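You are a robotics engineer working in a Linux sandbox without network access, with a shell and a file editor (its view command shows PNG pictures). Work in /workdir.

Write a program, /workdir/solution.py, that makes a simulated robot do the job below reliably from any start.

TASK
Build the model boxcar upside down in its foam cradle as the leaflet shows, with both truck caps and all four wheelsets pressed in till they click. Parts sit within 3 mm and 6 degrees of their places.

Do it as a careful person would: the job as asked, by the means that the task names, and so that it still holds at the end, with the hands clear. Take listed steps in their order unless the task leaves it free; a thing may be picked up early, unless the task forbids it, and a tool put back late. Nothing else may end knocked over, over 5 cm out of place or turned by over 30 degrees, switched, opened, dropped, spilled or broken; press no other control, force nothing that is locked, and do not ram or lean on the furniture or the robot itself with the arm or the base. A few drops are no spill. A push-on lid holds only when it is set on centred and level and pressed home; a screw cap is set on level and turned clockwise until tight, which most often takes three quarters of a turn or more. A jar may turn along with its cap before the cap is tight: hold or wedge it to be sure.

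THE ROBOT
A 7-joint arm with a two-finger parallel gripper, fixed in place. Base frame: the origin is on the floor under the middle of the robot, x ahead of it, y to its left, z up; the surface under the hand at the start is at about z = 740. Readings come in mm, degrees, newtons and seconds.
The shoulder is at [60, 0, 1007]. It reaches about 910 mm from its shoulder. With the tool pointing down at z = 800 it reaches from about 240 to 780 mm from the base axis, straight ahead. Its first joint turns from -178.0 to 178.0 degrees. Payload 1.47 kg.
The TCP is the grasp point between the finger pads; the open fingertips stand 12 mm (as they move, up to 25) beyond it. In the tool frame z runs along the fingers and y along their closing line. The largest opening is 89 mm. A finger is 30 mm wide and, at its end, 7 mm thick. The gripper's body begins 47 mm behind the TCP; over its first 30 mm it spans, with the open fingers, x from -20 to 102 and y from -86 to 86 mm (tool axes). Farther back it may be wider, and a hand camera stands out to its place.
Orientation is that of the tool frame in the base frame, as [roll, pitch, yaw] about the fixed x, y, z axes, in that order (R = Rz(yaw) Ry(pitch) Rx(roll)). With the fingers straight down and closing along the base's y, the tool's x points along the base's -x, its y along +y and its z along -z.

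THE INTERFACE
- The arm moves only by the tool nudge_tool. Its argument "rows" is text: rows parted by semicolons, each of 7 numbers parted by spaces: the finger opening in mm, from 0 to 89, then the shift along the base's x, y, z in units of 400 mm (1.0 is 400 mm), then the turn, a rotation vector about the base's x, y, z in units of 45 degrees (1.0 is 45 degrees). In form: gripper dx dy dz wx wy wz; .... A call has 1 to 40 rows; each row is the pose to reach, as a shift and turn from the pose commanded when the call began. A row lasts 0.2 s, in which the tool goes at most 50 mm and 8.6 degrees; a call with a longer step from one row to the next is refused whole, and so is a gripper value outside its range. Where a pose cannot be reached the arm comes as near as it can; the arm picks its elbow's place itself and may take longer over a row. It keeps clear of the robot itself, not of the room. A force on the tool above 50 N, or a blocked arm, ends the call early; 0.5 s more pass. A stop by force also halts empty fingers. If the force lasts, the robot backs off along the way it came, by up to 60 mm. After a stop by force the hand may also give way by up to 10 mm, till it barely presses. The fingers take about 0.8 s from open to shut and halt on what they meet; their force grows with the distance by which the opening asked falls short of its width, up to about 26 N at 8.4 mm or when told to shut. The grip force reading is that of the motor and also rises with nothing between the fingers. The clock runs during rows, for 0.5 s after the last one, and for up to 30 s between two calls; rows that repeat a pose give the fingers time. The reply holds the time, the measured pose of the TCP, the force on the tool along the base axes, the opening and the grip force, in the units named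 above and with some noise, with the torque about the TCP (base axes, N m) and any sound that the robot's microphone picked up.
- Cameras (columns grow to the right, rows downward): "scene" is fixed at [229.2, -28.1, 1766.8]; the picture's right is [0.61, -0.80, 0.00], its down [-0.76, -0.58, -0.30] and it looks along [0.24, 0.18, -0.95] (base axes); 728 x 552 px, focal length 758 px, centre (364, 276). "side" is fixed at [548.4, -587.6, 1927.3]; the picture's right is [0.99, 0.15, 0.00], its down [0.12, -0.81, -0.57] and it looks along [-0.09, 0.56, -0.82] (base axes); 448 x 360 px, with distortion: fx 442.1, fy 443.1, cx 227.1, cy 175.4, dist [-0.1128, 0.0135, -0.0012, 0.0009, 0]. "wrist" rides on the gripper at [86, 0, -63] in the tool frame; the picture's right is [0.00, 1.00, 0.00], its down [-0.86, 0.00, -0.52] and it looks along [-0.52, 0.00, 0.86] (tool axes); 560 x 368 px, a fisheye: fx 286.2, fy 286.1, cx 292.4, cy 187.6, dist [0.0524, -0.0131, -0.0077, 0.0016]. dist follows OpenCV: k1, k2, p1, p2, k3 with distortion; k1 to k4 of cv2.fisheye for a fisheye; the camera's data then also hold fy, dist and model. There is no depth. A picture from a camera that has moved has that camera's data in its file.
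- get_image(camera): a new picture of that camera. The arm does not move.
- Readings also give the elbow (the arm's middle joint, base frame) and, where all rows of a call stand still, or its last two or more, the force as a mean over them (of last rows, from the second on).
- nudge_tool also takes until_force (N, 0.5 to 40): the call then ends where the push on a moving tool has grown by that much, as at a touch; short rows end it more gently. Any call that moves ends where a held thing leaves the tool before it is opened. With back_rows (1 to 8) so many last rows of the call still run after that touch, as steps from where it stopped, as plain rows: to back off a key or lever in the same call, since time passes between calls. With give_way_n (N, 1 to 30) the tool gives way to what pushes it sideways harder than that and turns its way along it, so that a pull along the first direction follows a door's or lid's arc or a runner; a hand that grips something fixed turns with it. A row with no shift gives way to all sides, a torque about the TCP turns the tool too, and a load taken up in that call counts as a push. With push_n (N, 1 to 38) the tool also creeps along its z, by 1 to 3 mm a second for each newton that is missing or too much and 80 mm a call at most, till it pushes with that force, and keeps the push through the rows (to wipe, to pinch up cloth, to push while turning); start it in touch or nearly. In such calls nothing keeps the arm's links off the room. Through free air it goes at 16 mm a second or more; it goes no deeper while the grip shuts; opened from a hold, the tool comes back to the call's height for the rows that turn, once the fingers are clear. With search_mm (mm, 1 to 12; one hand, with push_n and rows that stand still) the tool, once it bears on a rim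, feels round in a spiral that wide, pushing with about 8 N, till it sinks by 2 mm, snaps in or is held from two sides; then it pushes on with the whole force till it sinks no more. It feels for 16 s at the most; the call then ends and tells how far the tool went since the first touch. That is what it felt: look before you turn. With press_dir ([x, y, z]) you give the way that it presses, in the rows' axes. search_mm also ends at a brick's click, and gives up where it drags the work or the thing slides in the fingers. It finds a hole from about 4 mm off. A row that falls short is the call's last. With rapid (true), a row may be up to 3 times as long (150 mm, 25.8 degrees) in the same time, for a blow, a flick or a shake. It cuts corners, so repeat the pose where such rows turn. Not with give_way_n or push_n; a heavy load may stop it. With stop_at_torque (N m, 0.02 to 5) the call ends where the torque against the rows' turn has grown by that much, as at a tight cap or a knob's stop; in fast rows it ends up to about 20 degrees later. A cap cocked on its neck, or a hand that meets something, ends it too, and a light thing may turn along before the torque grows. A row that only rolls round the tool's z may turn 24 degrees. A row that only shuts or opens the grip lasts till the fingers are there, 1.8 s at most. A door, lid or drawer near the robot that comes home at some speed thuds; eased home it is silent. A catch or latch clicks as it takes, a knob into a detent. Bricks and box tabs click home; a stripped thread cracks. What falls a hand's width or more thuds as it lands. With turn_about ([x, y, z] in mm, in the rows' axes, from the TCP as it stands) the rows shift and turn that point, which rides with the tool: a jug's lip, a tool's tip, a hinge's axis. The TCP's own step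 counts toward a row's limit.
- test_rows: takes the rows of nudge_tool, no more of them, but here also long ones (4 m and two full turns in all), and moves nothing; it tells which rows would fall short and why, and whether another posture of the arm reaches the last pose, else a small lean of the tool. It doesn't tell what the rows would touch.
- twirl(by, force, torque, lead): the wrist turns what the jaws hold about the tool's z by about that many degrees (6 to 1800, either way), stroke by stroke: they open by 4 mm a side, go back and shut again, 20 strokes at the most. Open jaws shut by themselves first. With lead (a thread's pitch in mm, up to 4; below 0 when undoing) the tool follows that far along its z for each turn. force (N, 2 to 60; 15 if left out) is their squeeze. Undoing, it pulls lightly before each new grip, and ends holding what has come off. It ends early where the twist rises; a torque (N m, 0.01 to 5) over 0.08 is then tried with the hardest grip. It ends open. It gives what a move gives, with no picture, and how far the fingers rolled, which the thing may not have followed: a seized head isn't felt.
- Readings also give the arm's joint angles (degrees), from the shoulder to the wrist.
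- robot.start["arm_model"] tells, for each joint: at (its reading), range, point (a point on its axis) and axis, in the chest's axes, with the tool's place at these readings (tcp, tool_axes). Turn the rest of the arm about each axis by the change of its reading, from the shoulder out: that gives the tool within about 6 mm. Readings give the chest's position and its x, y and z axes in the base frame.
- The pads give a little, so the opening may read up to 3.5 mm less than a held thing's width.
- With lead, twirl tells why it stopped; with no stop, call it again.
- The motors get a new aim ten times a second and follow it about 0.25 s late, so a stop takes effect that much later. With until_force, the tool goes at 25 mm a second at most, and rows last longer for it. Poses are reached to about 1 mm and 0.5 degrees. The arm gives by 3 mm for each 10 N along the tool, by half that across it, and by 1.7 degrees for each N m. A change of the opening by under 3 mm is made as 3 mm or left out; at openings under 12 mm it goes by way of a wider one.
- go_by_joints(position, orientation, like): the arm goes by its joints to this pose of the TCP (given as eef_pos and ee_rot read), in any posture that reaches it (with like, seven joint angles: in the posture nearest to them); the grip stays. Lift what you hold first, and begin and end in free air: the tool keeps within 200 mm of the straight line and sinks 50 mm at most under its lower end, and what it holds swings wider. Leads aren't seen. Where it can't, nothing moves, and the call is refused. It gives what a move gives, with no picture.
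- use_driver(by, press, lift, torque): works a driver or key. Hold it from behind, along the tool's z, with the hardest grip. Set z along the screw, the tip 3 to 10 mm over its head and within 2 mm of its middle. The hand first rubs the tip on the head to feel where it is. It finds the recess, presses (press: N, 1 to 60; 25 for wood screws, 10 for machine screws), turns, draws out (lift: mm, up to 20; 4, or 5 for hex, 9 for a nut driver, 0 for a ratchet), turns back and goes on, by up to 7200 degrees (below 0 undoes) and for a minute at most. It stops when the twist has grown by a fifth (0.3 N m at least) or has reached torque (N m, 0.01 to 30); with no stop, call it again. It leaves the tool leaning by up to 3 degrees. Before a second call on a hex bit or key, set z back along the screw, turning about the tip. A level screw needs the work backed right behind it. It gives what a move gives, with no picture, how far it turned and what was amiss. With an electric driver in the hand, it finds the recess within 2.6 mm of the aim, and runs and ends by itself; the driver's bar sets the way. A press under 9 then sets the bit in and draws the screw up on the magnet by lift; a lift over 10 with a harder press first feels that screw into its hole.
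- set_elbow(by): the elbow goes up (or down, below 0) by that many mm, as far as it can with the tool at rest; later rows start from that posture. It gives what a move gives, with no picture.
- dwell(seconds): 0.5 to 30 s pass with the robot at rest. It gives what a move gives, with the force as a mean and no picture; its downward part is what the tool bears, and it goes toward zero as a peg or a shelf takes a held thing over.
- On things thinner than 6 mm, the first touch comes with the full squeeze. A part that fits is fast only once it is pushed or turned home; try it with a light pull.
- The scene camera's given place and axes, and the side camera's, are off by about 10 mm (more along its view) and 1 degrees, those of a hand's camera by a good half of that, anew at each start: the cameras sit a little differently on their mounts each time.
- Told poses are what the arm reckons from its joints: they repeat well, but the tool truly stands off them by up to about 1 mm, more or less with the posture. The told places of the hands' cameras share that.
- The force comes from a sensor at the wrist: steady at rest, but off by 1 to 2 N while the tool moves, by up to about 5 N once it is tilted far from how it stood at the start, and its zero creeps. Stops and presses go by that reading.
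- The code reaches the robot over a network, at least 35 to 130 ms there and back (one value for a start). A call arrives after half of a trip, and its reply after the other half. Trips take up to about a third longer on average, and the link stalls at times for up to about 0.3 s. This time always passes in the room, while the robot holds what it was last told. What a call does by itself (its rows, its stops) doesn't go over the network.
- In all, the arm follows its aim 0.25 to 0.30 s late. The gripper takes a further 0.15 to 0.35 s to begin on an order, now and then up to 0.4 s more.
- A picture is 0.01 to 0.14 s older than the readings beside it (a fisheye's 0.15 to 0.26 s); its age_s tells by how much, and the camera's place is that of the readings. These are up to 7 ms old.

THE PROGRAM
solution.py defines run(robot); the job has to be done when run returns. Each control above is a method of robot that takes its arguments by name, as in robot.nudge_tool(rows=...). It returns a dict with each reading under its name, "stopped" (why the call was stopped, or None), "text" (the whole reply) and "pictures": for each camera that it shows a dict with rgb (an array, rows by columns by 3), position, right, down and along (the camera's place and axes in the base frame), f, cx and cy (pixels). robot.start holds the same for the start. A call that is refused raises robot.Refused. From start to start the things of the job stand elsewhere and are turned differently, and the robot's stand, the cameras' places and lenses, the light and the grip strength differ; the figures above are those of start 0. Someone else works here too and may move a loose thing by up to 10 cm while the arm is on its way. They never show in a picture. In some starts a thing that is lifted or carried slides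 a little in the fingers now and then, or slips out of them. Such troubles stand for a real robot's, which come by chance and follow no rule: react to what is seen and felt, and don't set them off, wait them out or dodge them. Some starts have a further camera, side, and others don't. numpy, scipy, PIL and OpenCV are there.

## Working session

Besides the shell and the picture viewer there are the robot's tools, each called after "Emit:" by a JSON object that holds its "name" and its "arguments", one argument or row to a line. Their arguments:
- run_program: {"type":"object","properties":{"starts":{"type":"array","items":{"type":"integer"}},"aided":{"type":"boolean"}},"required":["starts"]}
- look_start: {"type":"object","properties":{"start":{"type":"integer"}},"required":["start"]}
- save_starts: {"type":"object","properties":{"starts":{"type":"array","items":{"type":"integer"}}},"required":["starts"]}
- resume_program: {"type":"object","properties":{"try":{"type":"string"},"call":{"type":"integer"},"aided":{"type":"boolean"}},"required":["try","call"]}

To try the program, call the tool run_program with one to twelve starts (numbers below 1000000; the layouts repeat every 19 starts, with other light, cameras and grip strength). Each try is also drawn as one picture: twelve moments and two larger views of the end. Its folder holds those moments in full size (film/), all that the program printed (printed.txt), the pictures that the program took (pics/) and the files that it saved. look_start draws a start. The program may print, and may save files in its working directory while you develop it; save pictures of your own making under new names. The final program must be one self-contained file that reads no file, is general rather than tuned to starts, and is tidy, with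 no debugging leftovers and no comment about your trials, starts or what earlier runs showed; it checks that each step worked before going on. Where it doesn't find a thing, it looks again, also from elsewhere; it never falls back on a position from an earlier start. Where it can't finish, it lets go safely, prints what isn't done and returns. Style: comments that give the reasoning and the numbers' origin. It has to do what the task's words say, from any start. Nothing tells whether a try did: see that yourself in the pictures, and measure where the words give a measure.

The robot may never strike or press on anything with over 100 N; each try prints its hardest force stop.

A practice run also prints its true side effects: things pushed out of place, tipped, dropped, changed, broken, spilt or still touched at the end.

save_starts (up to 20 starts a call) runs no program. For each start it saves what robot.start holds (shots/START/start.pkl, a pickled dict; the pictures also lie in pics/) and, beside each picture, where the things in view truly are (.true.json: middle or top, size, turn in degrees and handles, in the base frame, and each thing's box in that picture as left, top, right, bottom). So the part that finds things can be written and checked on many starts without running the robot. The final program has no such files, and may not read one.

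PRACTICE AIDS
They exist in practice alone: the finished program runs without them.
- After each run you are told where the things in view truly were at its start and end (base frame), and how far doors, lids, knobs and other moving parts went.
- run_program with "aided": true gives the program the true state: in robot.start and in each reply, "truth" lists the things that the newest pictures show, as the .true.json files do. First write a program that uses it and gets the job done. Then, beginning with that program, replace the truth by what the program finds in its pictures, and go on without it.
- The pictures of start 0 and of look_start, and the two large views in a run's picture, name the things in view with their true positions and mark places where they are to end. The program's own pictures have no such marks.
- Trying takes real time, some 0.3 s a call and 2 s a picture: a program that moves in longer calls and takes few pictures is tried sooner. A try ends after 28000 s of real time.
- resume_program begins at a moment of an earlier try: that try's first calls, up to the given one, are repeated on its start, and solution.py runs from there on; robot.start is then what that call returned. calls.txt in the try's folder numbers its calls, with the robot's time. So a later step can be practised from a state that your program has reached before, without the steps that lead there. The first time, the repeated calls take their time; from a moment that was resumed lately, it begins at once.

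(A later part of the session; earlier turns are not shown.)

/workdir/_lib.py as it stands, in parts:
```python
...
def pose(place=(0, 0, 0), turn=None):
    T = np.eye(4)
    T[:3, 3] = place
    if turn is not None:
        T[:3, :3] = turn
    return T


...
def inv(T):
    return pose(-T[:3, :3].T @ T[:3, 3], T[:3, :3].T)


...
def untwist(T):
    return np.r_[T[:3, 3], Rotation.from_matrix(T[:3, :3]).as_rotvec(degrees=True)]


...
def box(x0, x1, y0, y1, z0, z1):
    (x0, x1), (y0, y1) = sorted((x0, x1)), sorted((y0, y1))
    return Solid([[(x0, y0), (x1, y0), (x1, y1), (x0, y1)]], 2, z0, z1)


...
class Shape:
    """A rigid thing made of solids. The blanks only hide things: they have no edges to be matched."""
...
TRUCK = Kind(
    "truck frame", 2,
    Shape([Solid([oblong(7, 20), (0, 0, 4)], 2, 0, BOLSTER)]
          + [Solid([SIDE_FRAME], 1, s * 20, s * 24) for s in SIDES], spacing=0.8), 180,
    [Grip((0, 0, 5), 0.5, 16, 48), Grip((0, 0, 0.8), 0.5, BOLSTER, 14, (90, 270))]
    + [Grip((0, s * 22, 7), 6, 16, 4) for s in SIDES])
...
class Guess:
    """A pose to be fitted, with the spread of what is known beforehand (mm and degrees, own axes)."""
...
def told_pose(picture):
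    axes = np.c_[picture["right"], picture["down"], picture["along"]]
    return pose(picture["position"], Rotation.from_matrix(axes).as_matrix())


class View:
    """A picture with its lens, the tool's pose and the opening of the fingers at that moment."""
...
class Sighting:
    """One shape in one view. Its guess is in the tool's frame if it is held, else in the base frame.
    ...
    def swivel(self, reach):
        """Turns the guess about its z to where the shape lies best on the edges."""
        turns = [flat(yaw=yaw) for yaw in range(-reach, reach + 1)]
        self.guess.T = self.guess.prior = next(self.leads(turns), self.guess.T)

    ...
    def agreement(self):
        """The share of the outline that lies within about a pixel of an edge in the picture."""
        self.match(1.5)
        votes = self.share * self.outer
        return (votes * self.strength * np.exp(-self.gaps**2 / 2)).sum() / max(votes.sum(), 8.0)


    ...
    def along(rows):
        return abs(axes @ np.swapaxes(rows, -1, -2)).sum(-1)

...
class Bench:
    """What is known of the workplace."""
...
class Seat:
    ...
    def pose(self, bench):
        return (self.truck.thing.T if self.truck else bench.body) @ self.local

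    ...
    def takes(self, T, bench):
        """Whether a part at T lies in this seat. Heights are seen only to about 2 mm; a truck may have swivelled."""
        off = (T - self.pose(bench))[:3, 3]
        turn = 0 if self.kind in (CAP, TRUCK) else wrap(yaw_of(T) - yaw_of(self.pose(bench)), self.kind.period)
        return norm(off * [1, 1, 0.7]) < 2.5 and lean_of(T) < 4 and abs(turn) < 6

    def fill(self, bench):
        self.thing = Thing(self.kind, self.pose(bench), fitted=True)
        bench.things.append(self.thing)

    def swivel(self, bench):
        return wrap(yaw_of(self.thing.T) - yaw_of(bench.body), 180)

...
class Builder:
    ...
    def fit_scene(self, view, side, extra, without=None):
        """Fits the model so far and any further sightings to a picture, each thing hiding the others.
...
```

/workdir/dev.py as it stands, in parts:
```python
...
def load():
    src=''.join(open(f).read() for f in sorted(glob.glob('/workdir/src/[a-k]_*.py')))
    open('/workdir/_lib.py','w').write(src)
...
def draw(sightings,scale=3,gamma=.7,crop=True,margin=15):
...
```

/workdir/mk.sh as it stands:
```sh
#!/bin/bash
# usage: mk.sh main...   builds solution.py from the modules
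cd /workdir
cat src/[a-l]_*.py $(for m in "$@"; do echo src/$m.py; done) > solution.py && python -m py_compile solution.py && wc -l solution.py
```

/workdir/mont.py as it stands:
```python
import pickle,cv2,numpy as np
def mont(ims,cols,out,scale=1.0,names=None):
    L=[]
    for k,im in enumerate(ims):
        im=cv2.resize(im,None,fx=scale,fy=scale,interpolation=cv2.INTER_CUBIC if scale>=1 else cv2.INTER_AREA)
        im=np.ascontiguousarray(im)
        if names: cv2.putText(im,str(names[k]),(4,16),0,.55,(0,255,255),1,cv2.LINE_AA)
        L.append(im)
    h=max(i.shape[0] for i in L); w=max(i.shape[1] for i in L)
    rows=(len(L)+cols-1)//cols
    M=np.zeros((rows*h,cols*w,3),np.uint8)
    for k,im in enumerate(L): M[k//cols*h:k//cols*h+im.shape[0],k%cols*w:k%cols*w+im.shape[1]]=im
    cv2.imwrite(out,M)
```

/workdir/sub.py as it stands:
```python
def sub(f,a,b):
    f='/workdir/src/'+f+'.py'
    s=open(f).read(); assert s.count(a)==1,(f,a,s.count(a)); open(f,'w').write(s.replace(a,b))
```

View /workdir/v/a.png

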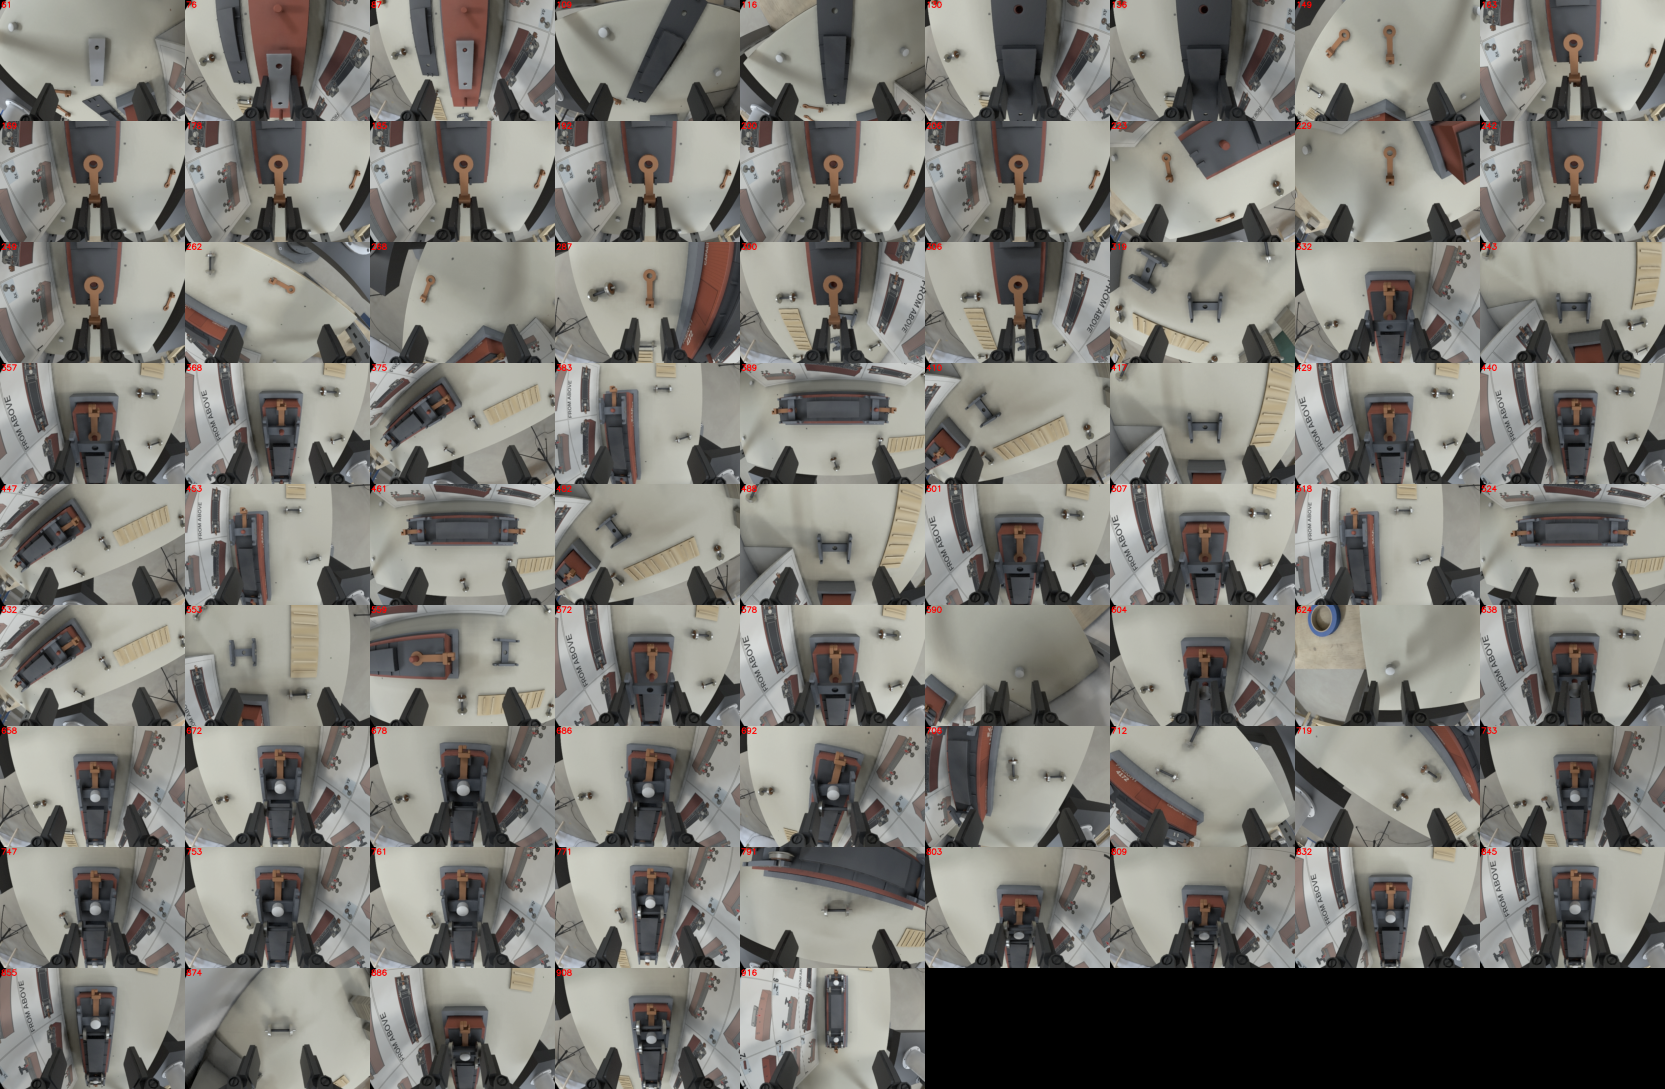

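```bash
cd /workdir; cat > t_411.py <<'E'
from dev import *
import json
L=pickle.load(open('runs/043_start411/log.pkl','rb')); N=L['note']
def view_of(run,i,opening=70):
    d=json.load(open(f'{run}/pics/{i:03d}_wrist.json')); d['rgb']=cv2.imread(f'{run}/pics/{i:03d}_wrist.png')[:,:,::-1]
    return View(d,told_pose(d)@inv(N['told']),Guess(N['mount'],[.01]*6),opening)
class P: pass
ims=[]
for i in (339,368,440,514,585):
    bench=Bench(N['body']); bench.leaflet=N['leaflet']
    p=P(); p.arm=P(); p.bench=bench; p.arm.robot=P(); p.arm.robot.log=[]
    import _lib; _lib.NOTE={}; _lib.dbg=lambda *a:None
    b=Builder(p); k=4 if i==339 else 5
    for s in b.seats[:k+1]: s.fill(bench)
    seat=b.seats[k]; T=seat.pose(bench); v=view_of('runs/042_start411',i)
    part=Sighting(v,TRUCK.shape,Guess(T,[0.5,0.5,1.5,1,1,3])); part.swivel(90)
    b.fit_scene(v,seat.side,[part],without=seat)
    print(i,b.dev,untwist(inv(T)@part.guess.T),round(part.agreement(),2),seat.takes(part.guess.T,bench))
    im=draw([part],4,margin=25); raw=draw([Sighting(v,Shape([box(0,.1,0,.1,0,.1)]),part.guess)],4,crop=False)
    a=np.maximum(part.uv.min(0)-25,0); ims.append(np.vstack([cv2.resize(im,(420,420)),cv2.resize(raw[int(a[1]*4):int(a[1]*4)+im.shape[0],int(a[0]*4):int(a[0]*4)+im.shape[1]],(420,420))]))
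cv2.imwrite('v/a.png',np.hstack(ims))
E
python t_411.py
```

```text
339 slack [ 1.29 -0.9  -0.1  -0.16] body 0.83 truck [] [-0.15 -0.22  0.37  0.67 -0.09  0.21] 0.78 True
368 slack [ 1.92 -1.42  0.05 -0.01] body 0.63 truck [] [-0.72  0.64  0.23  0.82 -0.37 -8.7 ] 0.34 True
440 slack [ 1.78 -1.89 -0.01 -0.07] body 0.64 truck [] [-0.74  0.79 -0.06  0.59  0.02 -7.92] 0.35 True
514 slack [ 1.97 -1.83  0.02 -0.06] body 0.66 truck [] [-0.57  0.5   0.4   0.94  0.08 -8.81] 0.32 True
585 slack [ 1.85 -1.77 -0.02 -0.1 ] body 0.76 truck [] [ 0.25 -0.08  1.11 -1.25  0.16 -0.68] 0.7 True
```

View /workdir/v/a.png

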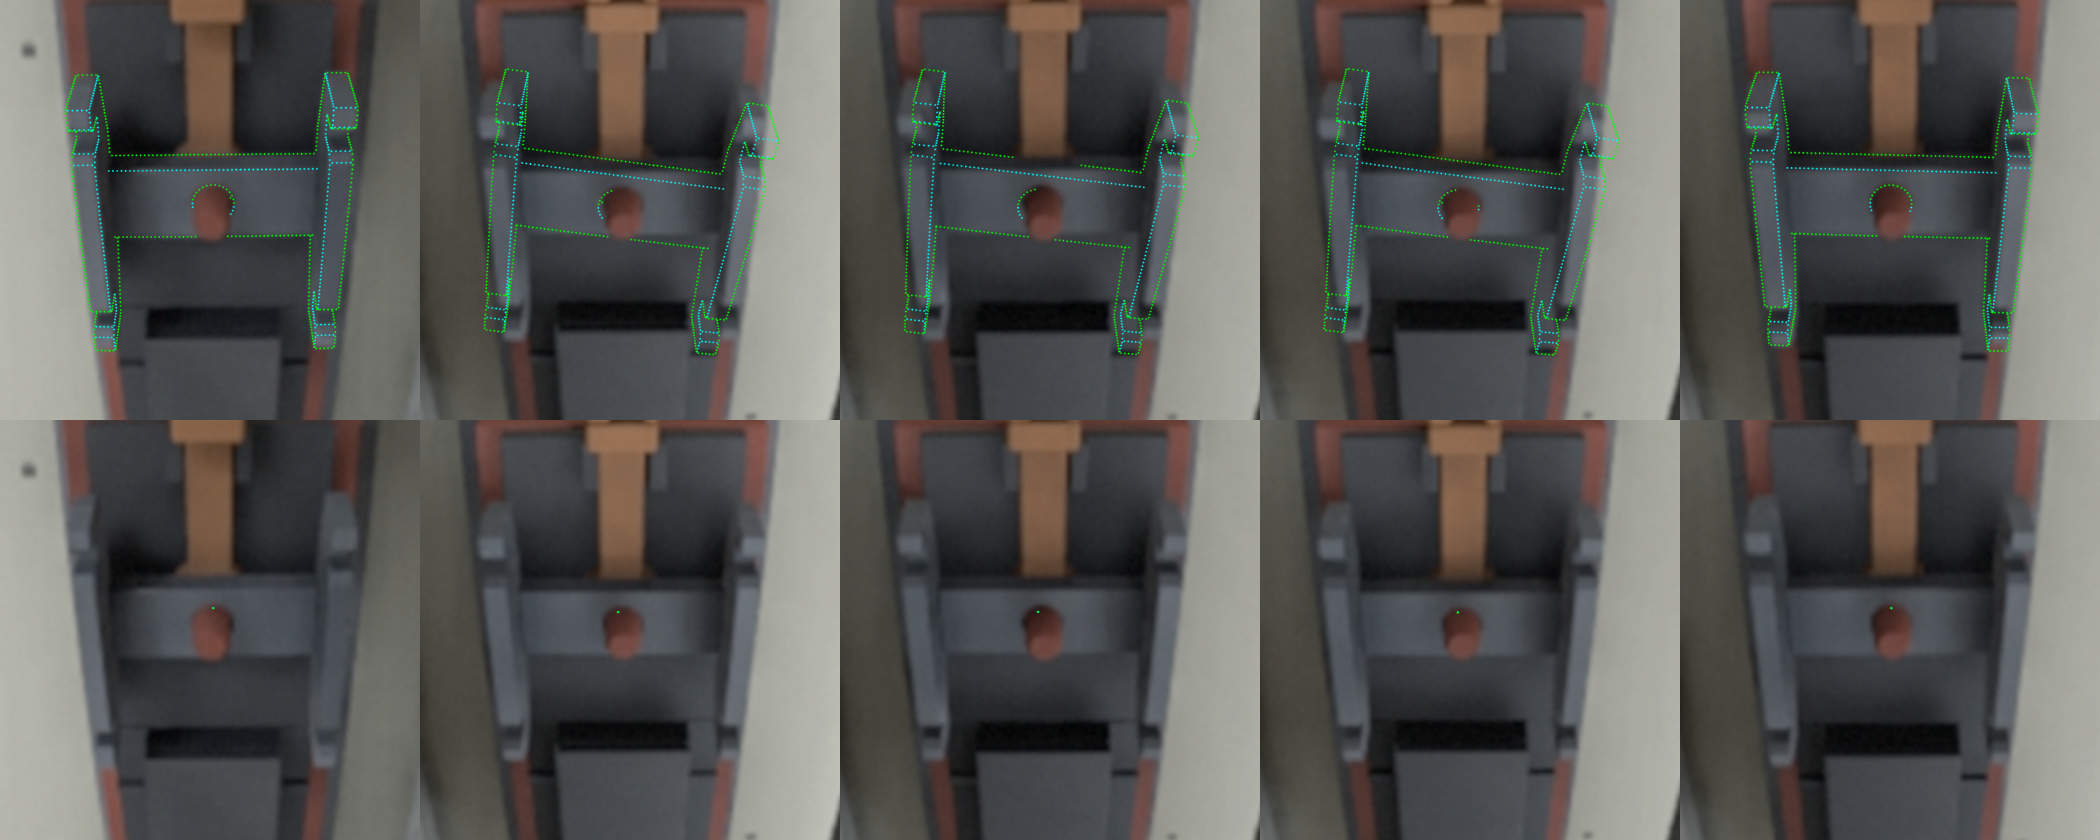

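```bash
cd /workdir; python - <<'E'
from sub import sub
sub('k_build','''        if kind is TRUCK:
            part.swivel(90)
        self.fit_scene(part.view''','''        self.fit_scene(part.view''')
sub('k_build','''        # A truck swivels freely on its post, and takes its wheelsets along.
        trucks =''','''        # A truck swivels freely on its post, and takes its wheelsets along.
        if without and without.kind is TRUCK:
            extra[0].swivel(90)
        trucks =''')
E
sed -i 's/; part.swivel(90)//' t_411.py; python t_411.py; ./mk.sh y0 z_log
```

```text
339 slack [ 1.42 -0.9  -0.11 -0.15] body 0.82 truck [] [-0.04 -0.23  0.36  0.67 -0.07  0.21] 0.78 True
368 slack [ 1.82 -1.45  0.06 -0.02] body 0.73 truck [] [ 0.27 -0.08  0.77  0.27 -1.01 -0.01] 0.86 True
440 slack [ 1.66 -1.92  0.01 -0.08] body 0.73 truck [] [ 0.53  0.01  0.56  0.11 -0.43 -0.  ] 0.85 True
514 slack [ 1.92 -1.85 -0.   -0.07] body 0.74 truck [] [-0.06 -0.02  0.39  0.16 -0.49  0.13] 0.85 True
585 slack [ 1.86 -1.78 -0.02 -0.1 ] body 0.76 truck [] [ 0.17  0.14  0.59  0.34 -0.75  0.18] 0.84 True
2574 solution.py
```

Emit:
{"name": "run_program", "arguments": {
  "starts": [365,366,367,368,369,370,371,372,373,374,375,388]
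}}

```text
start 365: the program ran to its end; ended at 873 s after 474 calls; force stops 0; side effects: none; picture: runs/048_start365/film.png
truly, at the start (base frame, mm): steel weight middle [240.0, 423.0, 744.0], turned -42.0 degrees; underframe middle [375.0, 251.0, 746.0], turned -52.0 degrees; knuckle coupler middle [347.0, 184.0, 745.0], turned 148.0 degrees; truck frame middle [759.0, -90.0, 748.0], turned 43.0 degrees; knuckle coupler middle [362.0, 391.0, 745.0], turned 115.0 degrees; truck frame middle [547.0, -43.0, 748.0], turned -149.0 degrees; truck cap middle [282.0, 462.0, 745.0], turned -96.0 degrees; wheelset middle [509.0, 98.0, 750.0], turned 77.0 degrees; wheelset middle [485.0, 31.0, 750.0], turned 77.0 degrees; truck cap middle [374.0, 487.0, 745.0], turned -47.0 degrees; wheelset middle [716.0, -155.0, 750.0], turned 125.0 degrees; wheelset middle [789.0, 121.0, 750.0], turned -173.0 degrees; boxcar body middle [530.0, 233.0, 785.0], turned -45.0 degrees; boxcar leaflet middle [630.0, 334.0, 885.0], turned -45.0 degrees; hinge middle [218.0, 693.0, 1101.0], turned -37.0 degrees
truly, at the end (base frame, mm): steel weight middle [531.0, 234.0, 808.0], turned -45.0 degrees; underframe middle [531.0, 234.0, 810.0], turned -45.0 degrees; knuckle coupler middle [462.0, 304.0, 813.0], turned 135.0 degrees; truck frame middle [587.0, 178.0, 819.0], turned 134.0 degrees; knuckle coupler middle [601.0, 164.0, 813.0], turned -45.0 degrees; truck frame middle [475.0, 291.0, 819.0], turned -44.0 degrees; truck cap middle [588.0, 177.0, 822.0], turned -167.0 degrees; wheelset middle [575.0, 190.0, 822.0], turned 134.0 degrees; wheelset middle [488.0, 278.0, 822.0], turned 136.0 degrees; truck cap middle [475.0, 290.0, 822.0], turned -69.0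 degrees; wheelset middle [462.0, 303.0, 822.0], turned 136.0 degrees; wheelset middle [600.0, 165.0, 822.0], turned 134.0 degrees; boxcar leaflet middle [630.0, 334.0, 885.0], turned -45.0 degrees; boxcar body middle [531.0, 234.0, 785.0], turned -45.0 degrees; wheelset holder middle [629.0, -21.0, 743.0], turned -45.0 degrees
The boxcar is built.
cpu 111 calls 474 pics 79

start 366: the program ran to its end; ended at 768 s after 438 calls; force stops 0; side effects: none; picture: runs/048_start366/film.png
truly, at the start (base frame, mm): steel weight middle [597.0, 409.0, 744.0], turned -87.0 degrees; underframe middle [372.0, 210.0, 746.0], turned 78.0 degrees; knuckle coupler middle [425.0, 54.0, 745.0], turned 131.0 degrees; truck frame middle [635.0, -291.0, 748.0], turned 101.0 degrees; knuckle coupler middle [457.0, 135.0, 745.0], turned -121.0 degrees; truck frame middle [534.0, -162.0, 748.0], turned 113.0 degrees; truck cap middle [419.0, 368.0, 745.0], turned -22.0 degrees; wheelset middle [421.0, -154.0, 752.0], turned -102.0 degrees; wheelset middle [368.0, -64.0, 750.0], turned 39.0 degrees; truck cap middle [405.0, 430.0, 745.0], turned 174.0 degrees; wheelset middle [519.0, -283.0, 750.0], turned 98.0 degrees; wheelset middle [668.0, -201.0, 750.0], turned 44.0 degrees; boxcar body middle [540.0, 90.0, 785.0], turned -90.0 degrees; boxcar leaflet middle [664.0, 62.0, 885.0], turned -89.0 degrees; wheelset holder middle [438.0, -157.0, 743.0], turned -89.0 degrees
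truly, at the end (base frame, mm): steel weight middle [542.0, 91.0, 808.0], turned -90.0 degrees; underframe middle [541.0, 91.0, 810.0], turned 90.0 degrees; knuckle coupler middle [541.0, -8.0, 813.0], turned -90.0 degrees; truck frame middle [541.0, 171.0, 819.0], turned 90.0 degrees; knuckle coupler middle [541.0, 189.0, 813.0], turned 90.0 degrees; truck frame middle [541.0, 11.0, 819.0], turned 90.0 degrees; truck cap middle [541.0, 171.0, 822.0], turned -54.0 degrees; wheelset middle [541.0, 189.0, 822.0], turned -90.0 degrees; wheelset middle [541.0, 153.0, 822.0], turned 90.0 degrees; truck cap middle [541.0, 11.0, 822.0], turned 159.0 degrees; wheelset middle [541.0, 29.0, 822.0], turned 90.0 degrees; wheelset middle [541.0, -7.0, 822.0], turned 90.0 degrees; boxcar leaflet middle [664.0, 62.0, 885.0], turned -89.0 degrees; boxcar body middle [541.0, 91.0, 785.0], turned -90.0 degrees; wheelset holder middle [438.0, -157.0, 743.0], turned -89.0 degrees
The boxcar is built.
cpu 109 calls 438 pics 76

start 367: the program ran to its end; ended at 809 s after 447 calls; force stops 0; side effects: none; picture: runs/048_start367/film.png
truly, at the start (base frame, mm): steel weight middle [296.0, 554.0, 744.0], turned -89.0 degrees; underframe middle [274.0, 225.0, 746.0], turned 136.0 degrees; knuckle coupler middle [322.0, 262.0, 745.0], turned -51.0 degrees; truck frame middle [697.0, -10.0, 748.0], turned -45.0 degrees; knuckle coupler middle [235.0, 422.0, 745.0], turned -156.0 degrees; truck frame middle [556.0, 138.0, 748.0], turned 168.0 degrees; truck cap middle [154.0, 474.0, 745.0], turned -157.0 degrees; wheelset middle [686.0, 107.0, 750.0], turned 0.0 degrees; wheelset middle [595.0, -19.0, 750.0], turned 111.0 degrees; truck cap middle [386.0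, 61.0, 745.0], turned 55.0 degrees; wheelset middle [482.0, -40.0, 750.0], turned 107.0 degrees; wheelset middle [416.0, 118.0, 752.0], turned -129.0 degrees; wheelset holder middle [477.0, 65.0, 743.0], turned -45.0 degrees; medium stone pier middle [725.0, -60.0, 782.0], turned -45.0 degrees; stone abutment middle [682.0, -117.0, 770.0], turned -45.0 degrees; track signal middle [661.0, -187.0, 781.0], turned -135.0 degrees
truly, at the end (base frame, mm): steel weight middle [425.0, 270.0, 808.0], turned 135.0 degrees; underframe middle [425.0, 269.0, 810.0], turned 135.0 degrees; knuckle coupler middle [494.0, 199.0, 813.0], turned -45.0 degrees; truck frame middle [481.0, 212.0, 819.0], turned 135.0 degrees; knuckle coupler middle [355.0, 339.0, 813.0], turned 135.0 degrees; truck frame middle [368.0, 326.0, 819.0], turned -46.0 degrees; truck cap middle [481.0, 212.0, 822.0], turned 134.0 degrees; wheelset middle [468.0, 225.0, 822.0], turned -45.0 degrees; wheelset middle [381.0, 313.0, 822.0], turned 134.0 degrees; truck cap middle [368.0, 326.0, 822.0], turned 86.0 degrees; wheelset middle [356.0, 339.0, 822.0], turned 135.0 degrees; wheelset middle [494.0, 199.0, 822.0], turned -45.0 degrees; boxcar leaflet middle [516.0, 368.0, 885.0], turned -44.0 degrees; boxcar body middle [425.0, 269.0, 785.0], turned -45.0 degrees; wheelset holder middle [476.0, 66.0, 743.0], turned -45.0 degrees
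The boxcar is built.
cpu 113 calls 447 pics 70

start 368: the program ran to its end; ended at 867 s after 485 calls; force stops 0; side effects: none; picture: runs/048_start368/film.png
truly, at the start (base frame, mm): steel weight middle [320.0, 397.0, 744.0], turned 142.0 degrees; underframe middle [438.0, 110.0, 746.0], turned 138.0 degrees; knuckle coupler middle [318.0, 226.0, 745.0], turned 26.0 degrees; truck frame middle [643.0, 10.0, 748.0], turned 59.0 degrees; knuckle coupler middle [282.0, 310.0, 745.0], turned -57.0 degrees; truck frame middle [867.0, 38.0, 748.0], turned 157.0 degrees; truck cap middle [231.0, 198.0, 745.0], turned -161.0 degrees; wheelset middle [431.0, 10.0, 750.0], turned 96.0 degrees; wheelset middle [726.0, -44.0, 750.0], turned -101.0 degrees; truck cap middle [393.0, 324.0, 745.0], turned -1.0 degrees; wheelset middle [763.0, -4.0, 750.0], turned 31.0 degrees; wheelset middle [585.0, -150.0, 750.0], turned -136.0 degrees; hinge middle [218.0, 623.0, 1101.0], turned -37.0 degrees; boxcar leaflet middle [611.0, 263.0, 885.0], turned -44.0 degrees; boxcar body middle [530.0, 163.0, 785.0], turned -45.0 degrees
truly, at the end (base frame, mm): steel weight middle [531.0, 163.0, 808.0], turned 135.0 degrees; underframe middle [531.0, 163.0, 810.0], turned 135.0 degrees; knuckle coupler middle [601.0, 94.0, 813.0], turned -44.0 degrees; truck frame middle [475.0, 220.0, 819.0], turned 136.0 degrees; knuckle coupler middle [462.0, 233.0, 813.0], turned 135.0 degrees; truck frame middle [587.0, 106.0, 819.0], turned 135.0 degrees; truck cap middle [475.0, 220.0, 822.0], turned -169.0 degrees; wheelset middle [488.0, 207.0, 822.0], turned 136.0 degrees; wheelset middle [462.0, 232.0, 822.0], turned -44.0 degrees; truck cap middle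 [588.0, 106.0, 822.0], turned 43.0 degrees; wheelset middle [600.0, 94.0, 822.0], turned -45.0 degrees; wheelset middle [575.0, 119.0, 822.0], turned -45.0 degrees; boxcar leaflet middle [611.0, 263.0, 885.0], turned -44.0 degrees; boxcar body middle [531.0, 163.0, 785.0], turned -45.0 degrees; wheelset holder middle [629.0, -92.0, 743.0], turned -45.0 degrees
The boxcar is built.
cpu 114 calls 485 pics 81

start 369: the program ran to its end; ended at 909 s after 503 calls; force stops 0; side effects: none; picture: runs/048_start369/film.png
truly, at the start (base frame, mm): steel weight middle [297.0, 341.0, 744.0], turned -129.0 degrees; underframe middle [326.0, 132.0, 746.0], turned -34.0 degrees; knuckle coupler middle [186.0, 295.0, 745.0], turned 41.0 degrees; truck frame middle [603.0, 83.0, 748.0], turned -61.0 degrees; knuckle coupler middle [361.0, 346.0, 745.0], turned -132.0 degrees; truck frame middle [757.0, 146.0, 748.0], turned -142.0 degrees; truck cap middle [453.0, 137.0, 745.0], turned 109.0 degrees; wheelset middle [626.0, -151.0, 750.0], turned 58.0 degrees; wheelset middle [498.0, 94.0, 750.0], turned -70.0 degrees; truck cap middle [168.0, 344.0, 745.0], turned -175.0 degrees; wheelset middle [723.0, -12.0, 750.0], turned -89.0 degrees; wheelset middle [675.0, -15.0, 751.0], turned 68.0 degrees; boxcar body middle [460.0, 233.0, 785.0], turned -45.0 degrees; boxcar leaflet middle [526.0, 358.0, 885.0], turned -44.0 degrees; wheelset holder middle [559.0, -21.0, 743.0], turned -45.0 degrees
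truly, at the end (base frame, mm): steel weight middle [461.0, 233.0, 808.0], turned -45.0 degrees; underframe middle [461.0, 233.0, 810.0], turned -45.0 degrees; knuckle coupler middle [391.0, 303.0, 813.0], turned 134.0 degrees; truck frame middle [404.0, 290.0, 819.0], turned 134.0 degrees; knuckle coupler middle [530.0, 164.0, 813.0], turned -45.0 degrees; truck frame middle [517.0, 177.0, 819.0], turned -46.0 degrees; truck cap middle [517.0, 177.0, 822.0], turned -175.0 degrees; wheelset middle [417.0, 277.0, 822.0], turned 134.0 degrees; wheelset middle [392.0, 303.0, 822.0], turned 134.0 degrees; truck cap middle [404.0, 290.0, 822.0], turned 154.0 degrees; wheelset middle [530.0, 164.0, 822.0], turned -47.0 degrees; wheelset middle [505.0, 190.0, 822.0], turned -46.0 degrees; boxcar leaflet middle [526.0, 358.0, 885.0], turned -44.0 degrees; boxcar body middle [461.0, 234.0, 785.0], turned -45.0 degrees; wheelset holder middle [559.0, -21.0, 743.0], turned -45.0 degrees
The boxcar is built.
cpu 122 calls 503 pics 83

start 370: the program ran to its end; ended at 453 s after 215 calls; force stops 0; side effects: none; picture: runs/048_start370/film.png
truly, at the start (base frame, mm): steel weight middle [215.0, 385.0, 744.0], turned 35.0 degrees; underframe middle [351.0, 184.0, 746.0], turned -46.0 degrees; knuckle coupler middle [295.0, 338.0, 745.0], turned 67.0 degrees; truck frame middle [475.0, 50.0, 748.0], turned 149.0 degrees; knuckle coupler middle [247.0, 497.0, 745.0], turned 60.0 degrees; truck frame middle [709.0, 15.0, 748.0], turned -18.0 degrees; truck cap middle [341.0, 597.0, 745.0], turned 36.0 degrees; wheelset middle [601.0, 153.0, 750.0], turned 27.0 degrees; wheelset middle [768.0, 214.0, 750.0], turned -90.0 degrees; truck cap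 middle [187.0, 580.0, 745.0], turned -123.0 degrees; wheelset middle [455.0, 170.0, 752.0], turned -163.0 degrees; wheelset middle [559.0, -37.0, 750.0], turned 42.0 degrees; boxcar leaflet middle [554.0, 398.0, 885.0], turned -45.0 degrees; boxcar body middle [460.0, 304.0, 785.0], turned -45.0 degrees; wheelset holder middle [518.0, 119.0, 743.0], turned -45.0 degrees
truly, at the end (base frame, mm): steel weight middle [459.0, 305.0, 808.0], turned 135.0 degrees; underframe middle [460.0, 304.0, 810.0], turned -45.0 degrees; knuckle coupler middle [295.0, 338.0, 745.0], turned 67.0 degrees; truck frame middle [475.0, 50.0, 748.0], turned 149.0 degrees; knuckle coupler middle [247.0, 497.0, 745.0], turned 60.0 degrees; truck frame middle [709.0, 15.0, 748.0], turned -18.0 degrees; truck cap middle [341.0, 597.0, 745.0], turned 36.0 degrees; wheelset middle [601.0, 153.0, 750.0], turned 27.0 degrees; wheelset middle [768.0, 214.0, 750.0], turned -90.0 degrees; truck cap middle [187.0, 580.0, 745.0], turned -123.0 degrees; wheelset middle [455.0, 170.0, 752.0], turned -163.0 degrees; wheelset middle [559.0, -37.0, 750.0], turned 42.0 degrees; boxcar body middle [460.0, 304.0, 785.0], turned -45.0 degrees; boxcar leaflet middle [554.0, 398.0, 885.0], turned -45.0 degrees; wheelset holder middle [518.0, 119.0, 743.0], turned -45.0 degrees
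LOST underframe 75
Stopped: no loose underframe was found.
Not done: underframe, coupler at the left end, coupler at the right end, truck frame at the left end, truck frame at the right end, truck cap at the left end, truck cap at the right end, wheelset at the left end, wheelset at the left end, wheelset at the right end, wheelset at the right end.
cpu 201 calls 215 pics 60

start 371: the program ran to its end; ended at 817 s after 463 calls; force stops 0; side effects: none; picture: runs/048_start371/film.png
truly, at the start (base frame, mm): steel weight middle [317.0, 541.0, 744.0], turned -171.0 degrees; underframe middle [476.0, 372.0, 746.0], turned -45.0 degrees; knuckle coupler middle [453.0, 552.0, 745.0], turned 127.0 degrees; truck frame middle [658.0, 62.0, 748.0], turned 33.0 degrees; knuckle coupler middle [380.0, 360.0, 745.0], turned -46.0 degrees; truck frame middle [772.0, -23.0, 748.0], turned -164.0 degrees; truck cap middle [367.0, 467.0, 745.0], turned 110.0 degrees; wheelset middle [868.0, 158.0, 750.0], turned 114.0 degrees; wheelset middle [752.0, 249.0, 750.0], turned -85.0 degrees; truck cap middle [438.0, 335.0, 745.0], turned -36.0 degrees; wheelset middle [757.0, 163.0, 750.0], turned 175.0 degrees; wheelset middle [599.0, 230.0, 750.0], turned -160.0 degrees
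truly, at the end (base frame, mm): steel weight middle [602.0, 376.0, 808.0], turned 135.0 degrees; underframe middle [601.0, 376.0, 810.0], turned -45.0 degrees; knuckle coupler middle [672.0, 306.0, 813.0], turned -45.0 degrees; truck frame middle [545.0, 432.0, 819.0], turned 133.0 degrees; knuckle coupler middle [532.0, 445.0, 813.0], turned 135.0 degrees; truck frame middle [658.0, 319.0, 819.0], turned 136.0 degrees; truck cap middle [545.0, 432.0, 822.0], turned 90.0 degrees; wheelset middle [671.0, 307.0, 822.0], turned 136.0 degrees; wheelset middle [645.0, 332.0, 822.0], turned -44.0 degrees; truck cap middle [658.0, 319.0, 822.0], turned -46.0 degrees; wheelset middle [533.0, 445.0, 822.0], turned -47.0 degrees; wheelset middle [557.0, 419.0, 822.0], turned -47.0 degrees; boxcar leaflet middle [701.0, 475.0, 885.0], turned -45.0 degrees; boxcar body middle [602.0, 376.0, 785.0], turned -45.0 degrees; wheelset holder middle [700.0, 120.0, 743.0], turned -45.0 degrees
The boxcar is built.
cpu 110 calls 463 pics 75

start 372: the program ran to its end; ended at 921 s after 484 calls; force stops 0; side effects: none; picture: runs/048_start372/film.png
truly, at the start (base frame, mm): steel weight middle [415.0, 292.0, 744.0], turned 129.0 degrees; underframe middle [529.0, 123.0, 746.0], turned 160.0 degrees; knuckle coupler middle [432.0, 521.0, 745.0], turned -2.0 degrees; truck frame middle [729.0, 89.0, 748.0], turned -3.0 degrees; knuckle coupler middle [416.0, 437.0, 745.0], turned -151.0 degrees; truck frame middle [843.0, 101.0, 748.0], turned 72.0 degrees; truck cap middle [346.0, 443.0, 745.0], turned 143.0 degrees; wheelset middle [684.0, -72.0, 751.0], turned -12.0 degrees; wheelset middle [904.0, -3.0, 750.0], turned -46.0 degrees; truck cap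 middle [282.0, 316.0, 745.0], turned -163.0 degrees; wheelset middle [598.0, -25.0, 750.0], turned -6.0 degrees; wheelset middle [779.0, -145.0, 750.0], turned -39.0 degrees; coach bolt middle [100.0, 614.0, 1109.0], turned -18.0 degrees; hinge middle [289.0, 693.0, 1101.0], turned -37.0 degrees
truly, at the end (base frame, mm): steel weight middle [601.0, 234.0, 808.0], turned 135.0 degrees; underframe middle [602.0, 234.0, 810.0], turned 135.0 degrees; knuckle coupler middle [532.0, 303.0, 813.0], turned 135.0 degrees; truck frame middle [545.0, 290.0, 819.0], turned 135.0 degrees; knuckle coupler middle [671.0, 164.0, 813.0], turned -45.0 degrees; truck frame middle [658.0, 177.0, 819.0], turned 135.0 degrees; truck cap middle [658.0, 177.0, 822.0], turned 104.0 degrees; wheelset middle [558.0, 278.0, 822.0], turned 135.0 degrees; wheelset middle [670.0, 164.0, 822.0], turned -45.0 degrees; truck cap middle [545.0, 290.0, 822.0], turned 169.0 degrees; wheelset middle [532.0, 303.0, 822.0], turned 135.0 degrees; wheelset middle [645.0, 190.0, 822.0], turned -45.0 degrees; boxcar leaflet middle [701.0, 334.0, 885.0], turned -45.0 degrees; boxcar body middle [602.0, 234.0, 785.0], turned -45.0 degrees; wheelset holder middle [703.0, -14.0, 743.0], turned -42.0 degrees
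The boxcar is built.
cpu 107 calls 484 pics 75

start 373: the program ran to its end; ended at 823 s after 460 calls; force stops 0; side effects: none; picture: runs/048_start373/film.png
truly, at the start (base frame, mm): steel weight middle [417.0, 11.0, 744.0], turned -123.0 degrees; underframe middle [353.0, -168.0, 746.0], turned -92.0 degrees; knuckle coupler middle [312.0, -2.0, 745.0], turned -37.0 degrees; truck frame middle [456.0, -396.0, 748.0], turned 81.0 degrees; knuckle coupler middle [259.0, -61.0, 745.0], turned -90.0 degrees; truck frame middle [438.0, -497.0, 748.0], turned 27.0 degrees; truck cap middle [540.0, 67.0, 745.0], turned -95.0 degrees; wheelset middle [339.0, -340.0, 750.0], turned 91.0 degrees; wheelset middle [560.0, -524.0, 750.0], turned -45.0 degrees; truck cap middle [345.0, 145.0, 745.0], turned 165.0 degrees; wheelset middle [281.0, -212.0, 750.0], turned -74.0 degrees; wheelset middle [286.0, -595.0, 750.0], turned 102.0 degrees; boxcar leaflet middle [581.0, -210.0, 885.0], turned -90.0 degrees; boxcar body middle [440.0, -210.0, 785.0], turned -90.0 degrees; wheelset holder middle [330.0, -460.0, 743.0], turned -90.0 degrees
truly, at the end (base frame, mm): steel weight middle [441.0, -211.0, 808.0], turned -90.0 degrees; underframe middle [441.0, -211.0, 810.0], turned -90.0 degrees; knuckle coupler middle [441.0, -113.0, 813.0], turned 89.0 degrees; truck frame middle [441.0, -291.0, 819.0], turned 89.0 degrees; knuckle coupler middle [441.0, -309.0, 813.0], turned -90.0 degrees; truck frame middle [441.0, -131.0, 819.0], turned 89.0 degrees; truck cap middle [441.0, -131.0, 822.0], turned -133.0 degrees; wheelset middle [440.0, -309.0, 822.0], turned 89.0 degrees; wheelset middle [442.0, -113.0, 822.0], turned 89.0 degrees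; truck cap middle [441.0, -291.0, 822.0], turned 159.0 degrees; wheelset middle [441.0, -149.0, 822.0], turned -91.0 degrees; wheelset middle [441.0, -273.0, 822.0], turned 89.0 degrees; boxcar leaflet middle [581.0, -210.0, 885.0], turned -90.0 degrees; boxcar body middle [441.0, -211.0, 785.0], turned -90.0 degrees; wheelset holder middle [330.0, -460.0, 743.0], turned -90.0 degrees
The boxcar is built.
cpu 119 calls 460 pics 75

start 374: the program ran to its end; ended at 1795 s after 1016 calls; force stops 0; side effects: none; picture: runs/048_start374/film.png
truly, at the start (base frame, mm): steel weight middle [161.0, 480.0, 744.0], turned 58.0 degrees; underframe middle [301.0, 279.0, 746.0], turned -35.0 degrees; knuckle coupler middle [341.0, 345.0, 745.0], turned 122.0 degrees; truck frame middle [745.0, 205.0, 748.0], turned 105.0 degrees; knuckle coupler middle [82.0, 492.0, 745.0], turned -76.0 degrees; truck frame middle [628.0, 233.0, 748.0], turned 134.0 degrees; truck cap middle [192.0, 389.0, 745.0], turned -39.0 degrees; wheelset middle [455.0, 71.0, 750.0], turned 48.0 degrees; wheelset middle [539.0, 211.0, 750.0], turned -19.0 degrees; truck cap middle [208.0, 703.0, 745.0], turned -19.0 degrees; wheelset middle [596.0, 19.0, 750.0], turned -48.0 degrees; wheelset middle [647.0, 64.0, 750.0], turned -61.0 degrees; wheelset holder middle [488.0, 120.0, 743.0], turned -45.0 degrees; boxcar body middle [389.0, 375.0, 785.0], turned -45.0 degrees; boxcar leaflet middle [489.0, 475.0, 885.0], turned -45.0 degrees; medium stone pier middle [689.0, 46.0, 782.0], turned -45.0 degrees
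truly, at the end (base frame, mm): steel weight middle [389.0, 376.0, 808.0], turned 135.0 degrees; underframe middle [389.0, 376.0, 810.0], turned -45.0 degrees; knuckle coupler middle [402.0, 213.0, 745.0], turned 127.0 degrees; truck frame middle [446.0, 319.0, 815.0], turned -44.0 degrees; knuckle coupler middle [319.0, 446.0, 813.0], turned 134.0 degrees; truck frame middle [332.0, 432.0, 819.0], turned -45.0 degrees; truck cap middle [333.0, 432.0, 822.0], turned -58.0 degrees; wheelset middle [345.0, 419.0, 822.0], turned 135.0 degrees; wheelset middle [433.0, 332.0, 819.0], turned -44.0 degrees; truck cap middle [446.0, 319.0, 822.0], turned -101.0 degrees; wheelset middle [320.0, 445.0, 822.0], turned -44.0 degrees; wheelset middle [459.0, 307.0, 819.0], turned 136.0 degrees; boxcar leaflet middle [489.0, 475.0, 885.0], turned -45.0 degrees; boxcar body middle [389.0, 376.0, 785.0], turned -45.0 degrees; wheelset holder middle [488.0, 120.0, 743.0], turned -45.0 degrees
The boxcar is built.
cpu 337 calls 1016 pics 180

start 375: the program ran to its end; ended at 1041 s after 566 calls; force stops 0; side effects: none; picture: runs/048_start375/film.png
truly, at the start (base frame, mm): steel weight middle [456.0, 463.0, 744.0], turned 71.0 degrees; underframe middle [459.0, 45.0, 746.0], turned -43.0 degrees; knuckle coupler middle [440.0, 323.0, 745.0], turned 61.0 degrees; truck frame middle [698.0, 67.0, 748.0], turned 100.0 degrees; knuckle coupler middle [256.0, 340.0, 745.0], turned 131.0 degrees; truck frame middle [800.0, 7.0, 748.0], turned -21.0 degrees; truck cap middle [328.0, 302.0, 745.0], turned 56.0 degrees; wheelset middle [541.0, 79.0, 750.0], turned -130.0 degrees; wheelset middle [827.0, -79.0, 750.0], turned -158.0 degrees; truck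 cap middle [393.0, 475.0, 745.0], turned 121.0 degrees; wheelset middle [419.0, 203.0, 750.0], turned 47.0 degrees; wheelset middle [695.0, -149.0, 750.0], turned 7.0 degrees; boxcar body middle [566.0, 198.0, 785.0], turned -45.0 degrees; wheelset holder middle [665.0, -56.0, 743.0], turned -45.0 degrees
truly, at the end (base frame, mm): steel weight middle [567.0, 198.0, 808.0], turned -45.0 degrees; underframe middle [566.0, 199.0, 810.0], turned -45.0 degrees; knuckle coupler middle [636.0, 128.0, 813.0], turned -46.0 degrees; truck frame middle [510.0, 255.0, 819.0], turned 135.0 degrees; knuckle coupler middle [497.0, 268.0, 813.0], turned 135.0 degrees; truck frame middle [623.0, 141.0, 819.0], turned -45.0 degrees; truck cap middle [510.0, 255.0, 822.0], turned 37.0 degrees; wheelset middle [497.0, 267.0, 822.0], turned 136.0 degrees; wheelset middle [610.0, 154.0, 822.0], turned 135.0 degrees; truck cap middle [623.0, 141.0, 822.0], turned 76.0 degrees; wheelset middle [635.0, 129.0, 822.0], turned 135.0 degrees; wheelset middle [523.0, 242.0, 822.0], turned 135.0 degrees; boxcar leaflet middle [666.0, 298.0, 885.0], turned -45.0 degrees; boxcar body middle [567.0, 198.0, 785.0], turned -45.0 degrees; wheelset holder middle [665.0, -56.0, 743.0], turned -45.0 degrees
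LOST wheelset 363
The boxcar is built.
cpu 171 calls 566 pics 97

start 388: the program ran to its end; ended at 1035 s after 545 calls; force stops 0; side effects: none; picture: runs/048_start388/film.png
truly, at the start (base frame, mm): steel weight middle [297.0, 341.0, 744.0], turned -129.0 degrees; underframe middle [326.0, 132.0, 746.0], turned -34.0 degrees; knuckle coupler middle [186.0, 295.0, 745.0], turned 41.0 degrees; truck frame middle [603.0, 83.0, 748.0], turned -61.0 degrees; knuckle coupler middle [361.0, 346.0, 745.0], turned -132.0 degrees; truck frame middle [757.0, 146.0, 748.0], turned -142.0 degrees; truck cap middle [453.0, 137.0, 745.0], turned 109.0 degrees; wheelset middle [626.0, -151.0, 750.0], turned 58.0 degrees; wheelset middle [498.0, 94.0, 750.0], turned -70.0 degrees; truck cap middle [168.0, 344.0, 745.0], turned -175.0 degrees; wheelset middle [723.0, -12.0, 750.0], turned -89.0 degrees; wheelset middle [675.0, -15.0, 751.0], turned 68.0 degrees; hinge middle [148.0, 693.0, 1101.0], turned -37.0 degrees; boxcar leaflet middle [526.0, 358.0, 885.0], turned -44.0 degrees; coach bolt middle [-41.0, 614.0, 1109.0], turned -18.0 degrees; boxcar body middle [460.0, 233.0, 785.0], turned -45.0 degrees
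truly, at the end (base frame, mm): steel weight middle [460.0, 234.0, 808.0], turned 135.0 degrees; underframe middle [460.0, 234.0, 810.0], turned -45.0 degrees; knuckle coupler middle [391.0, 303.0, 813.0], turned 135.0 degrees; truck frame middle [404.0, 291.0, 819.0], turned 136.0 degrees; knuckle coupler middle [530.0, 164.0, 813.0], turned -45.0 degrees; truck frame middle [517.0, 178.0, 819.0], turned -44.0 degrees; truck cap middle [517.0, 177.0, 822.0], turned -173.0 degrees; wheelset middle [417.0, 278.0, 822.0], turned 136.0 degrees; wheelset middle [391.0, 303.0, 822.0], turned -44.0 degrees; truck cap middle [404.0, 290.0, 822.0], turned 158.0 degrees; wheelset middle [530.0, 165.0, 822.0], turned -44.0 degrees; wheelset middle [504.0, 190.0, 822.0], turned -44.0 degrees; boxcar leaflet middle [526.0, 358.0, 885.0], turned -44.0 degrees; boxcar body middle [461.0, 234.0, 785.0], turned -45.0 degrees; wheelset holder middle [559.0, -21.0, 743.0], turned -45.0 degrees
The boxcar is built.
cpu 178 calls 545 pics 92
```

```bash
cd /workdir; sed 's/  */ /g' runs/048_start370/dev.txt | awk '$1>=60' | cut -c1-190 | head -70
```

```text
61 approach underframe w30 turn 180 tilt 0 slide 0 skew 0 moved [ 0.02 -0.27 0. 0. 0. -0.07] agree 0.88 True
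64 down False -0.11
65 shut 29.9 30
70 measure slack [ 0.54 -0.04 -0.01 -0. ] body 0.84 truck [] hand [ 0.28 -0.72 -0.19 0.09 0.2 -0.12] 0.79
70 off [-0.48 0.53 33.73 0.04 -0.29 -0.14]
73 measure slack [ 0.02 -0.18 0. -0.01] body 0.66 truck [] hand [ 0.35 -0.73 -0.23 0.17 0.19 -0.12] 0.78
73 off [ 1.16 0.08 22.21 0.34 0.14 -0.12]
75 LOST underframe [ -0.32 0.85 117.46]
79 search underframe [-0.71 0.87] []
82 search underframe [ -1. -43.82] []
85 search underframe [ 0.03 45.68] []
88 search underframe [-134.81 1.08] []
91 search underframe [135.86 0.9 ] []
94 search underframe [-119.76 -43.97] []
97 search underframe [416.83 14.9 ] []
100 search underframe [416.31 -72.06] []
103 search underframe [317.94 130.55] []
112 examine underframe [-49. 15. 68.] -> [-18. -1. 75.] askew 142 [0.05, -0.53] 0.64
122 examine underframe [-97. -17. 64.] -> [ 16. -10. 77.] askew 175 [0.06, -0.44] 0.58
126 search underframe [0.15 0.34] []
129 search underframe [ 0.08 -43.85] []
132 search underframe [ 0.58 45.74] []
135 search underframe [-210.27 -14.48] []
138 search underframe [210.58 -13.97] []
141 search underframe [-223.14 78.32] []
144 search underframe [257.16 98.53] []
147 search underframe [-330.11 -164.03] []
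151 search underframe [ 329.89 -163.82] []
155 search underframe [-104.62 -193.82] []
158 search underframe [ 105.88 -179.07] []
162 search underframe [411.2 60.25] []
165 search underframe [407.84 -26.79] []
175 examine underframe [ 68. -13. 67.] -> [-1. 1. 65.] askew 165 [-0.02, -0.56] 0.83
184 examine underframe [43. 16. 67.] -> [-1. 0. 71.] askew 1 [0.04, -0.6] 0.75
187 search underframe [-4.83 16.7 ] []
190 search underframe [105.56 -43.83] []
193 search underframe [-119.78 -44.49] []
196 search underframe [ 0.06 -164.36] []
199 search underframe [-194.87 46.36] []
202 search underframe [225.57 61.02] []
205 search underframe [ 210.21 -164.59] []
208 search underframe [-209.28 -179.56] []
212 search underframe [-313.77 -43.78] []
212 Traceback (most recent call last):
 File "solution.py", line 2535, in run
 builder.build()
 ~~~~~~~~~~~~~^^
 File "solution.py", line 2264, in build
 self.fit_part(seat)
 ~~~~~~~~~~~~~^^^^^^
 File "solution.py", line 2274, in fit_part
 thing, grasps = picker.next_part(seat.kind, self.over(seat.pose(bench), seat.side, 25))
 ~~~~~~~~~~~~~~~~^^^^^^^^^^^^^^^^^^^^^^^^^^^^^^^^^^^^^^^^^^^^^^^^^^^^^^^
 File "solution.py", line 2021, in next_part
 raise Trouble(f"no loose {kind.name} was found")
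<run_path>.Trouble: no loose underframe was found
```

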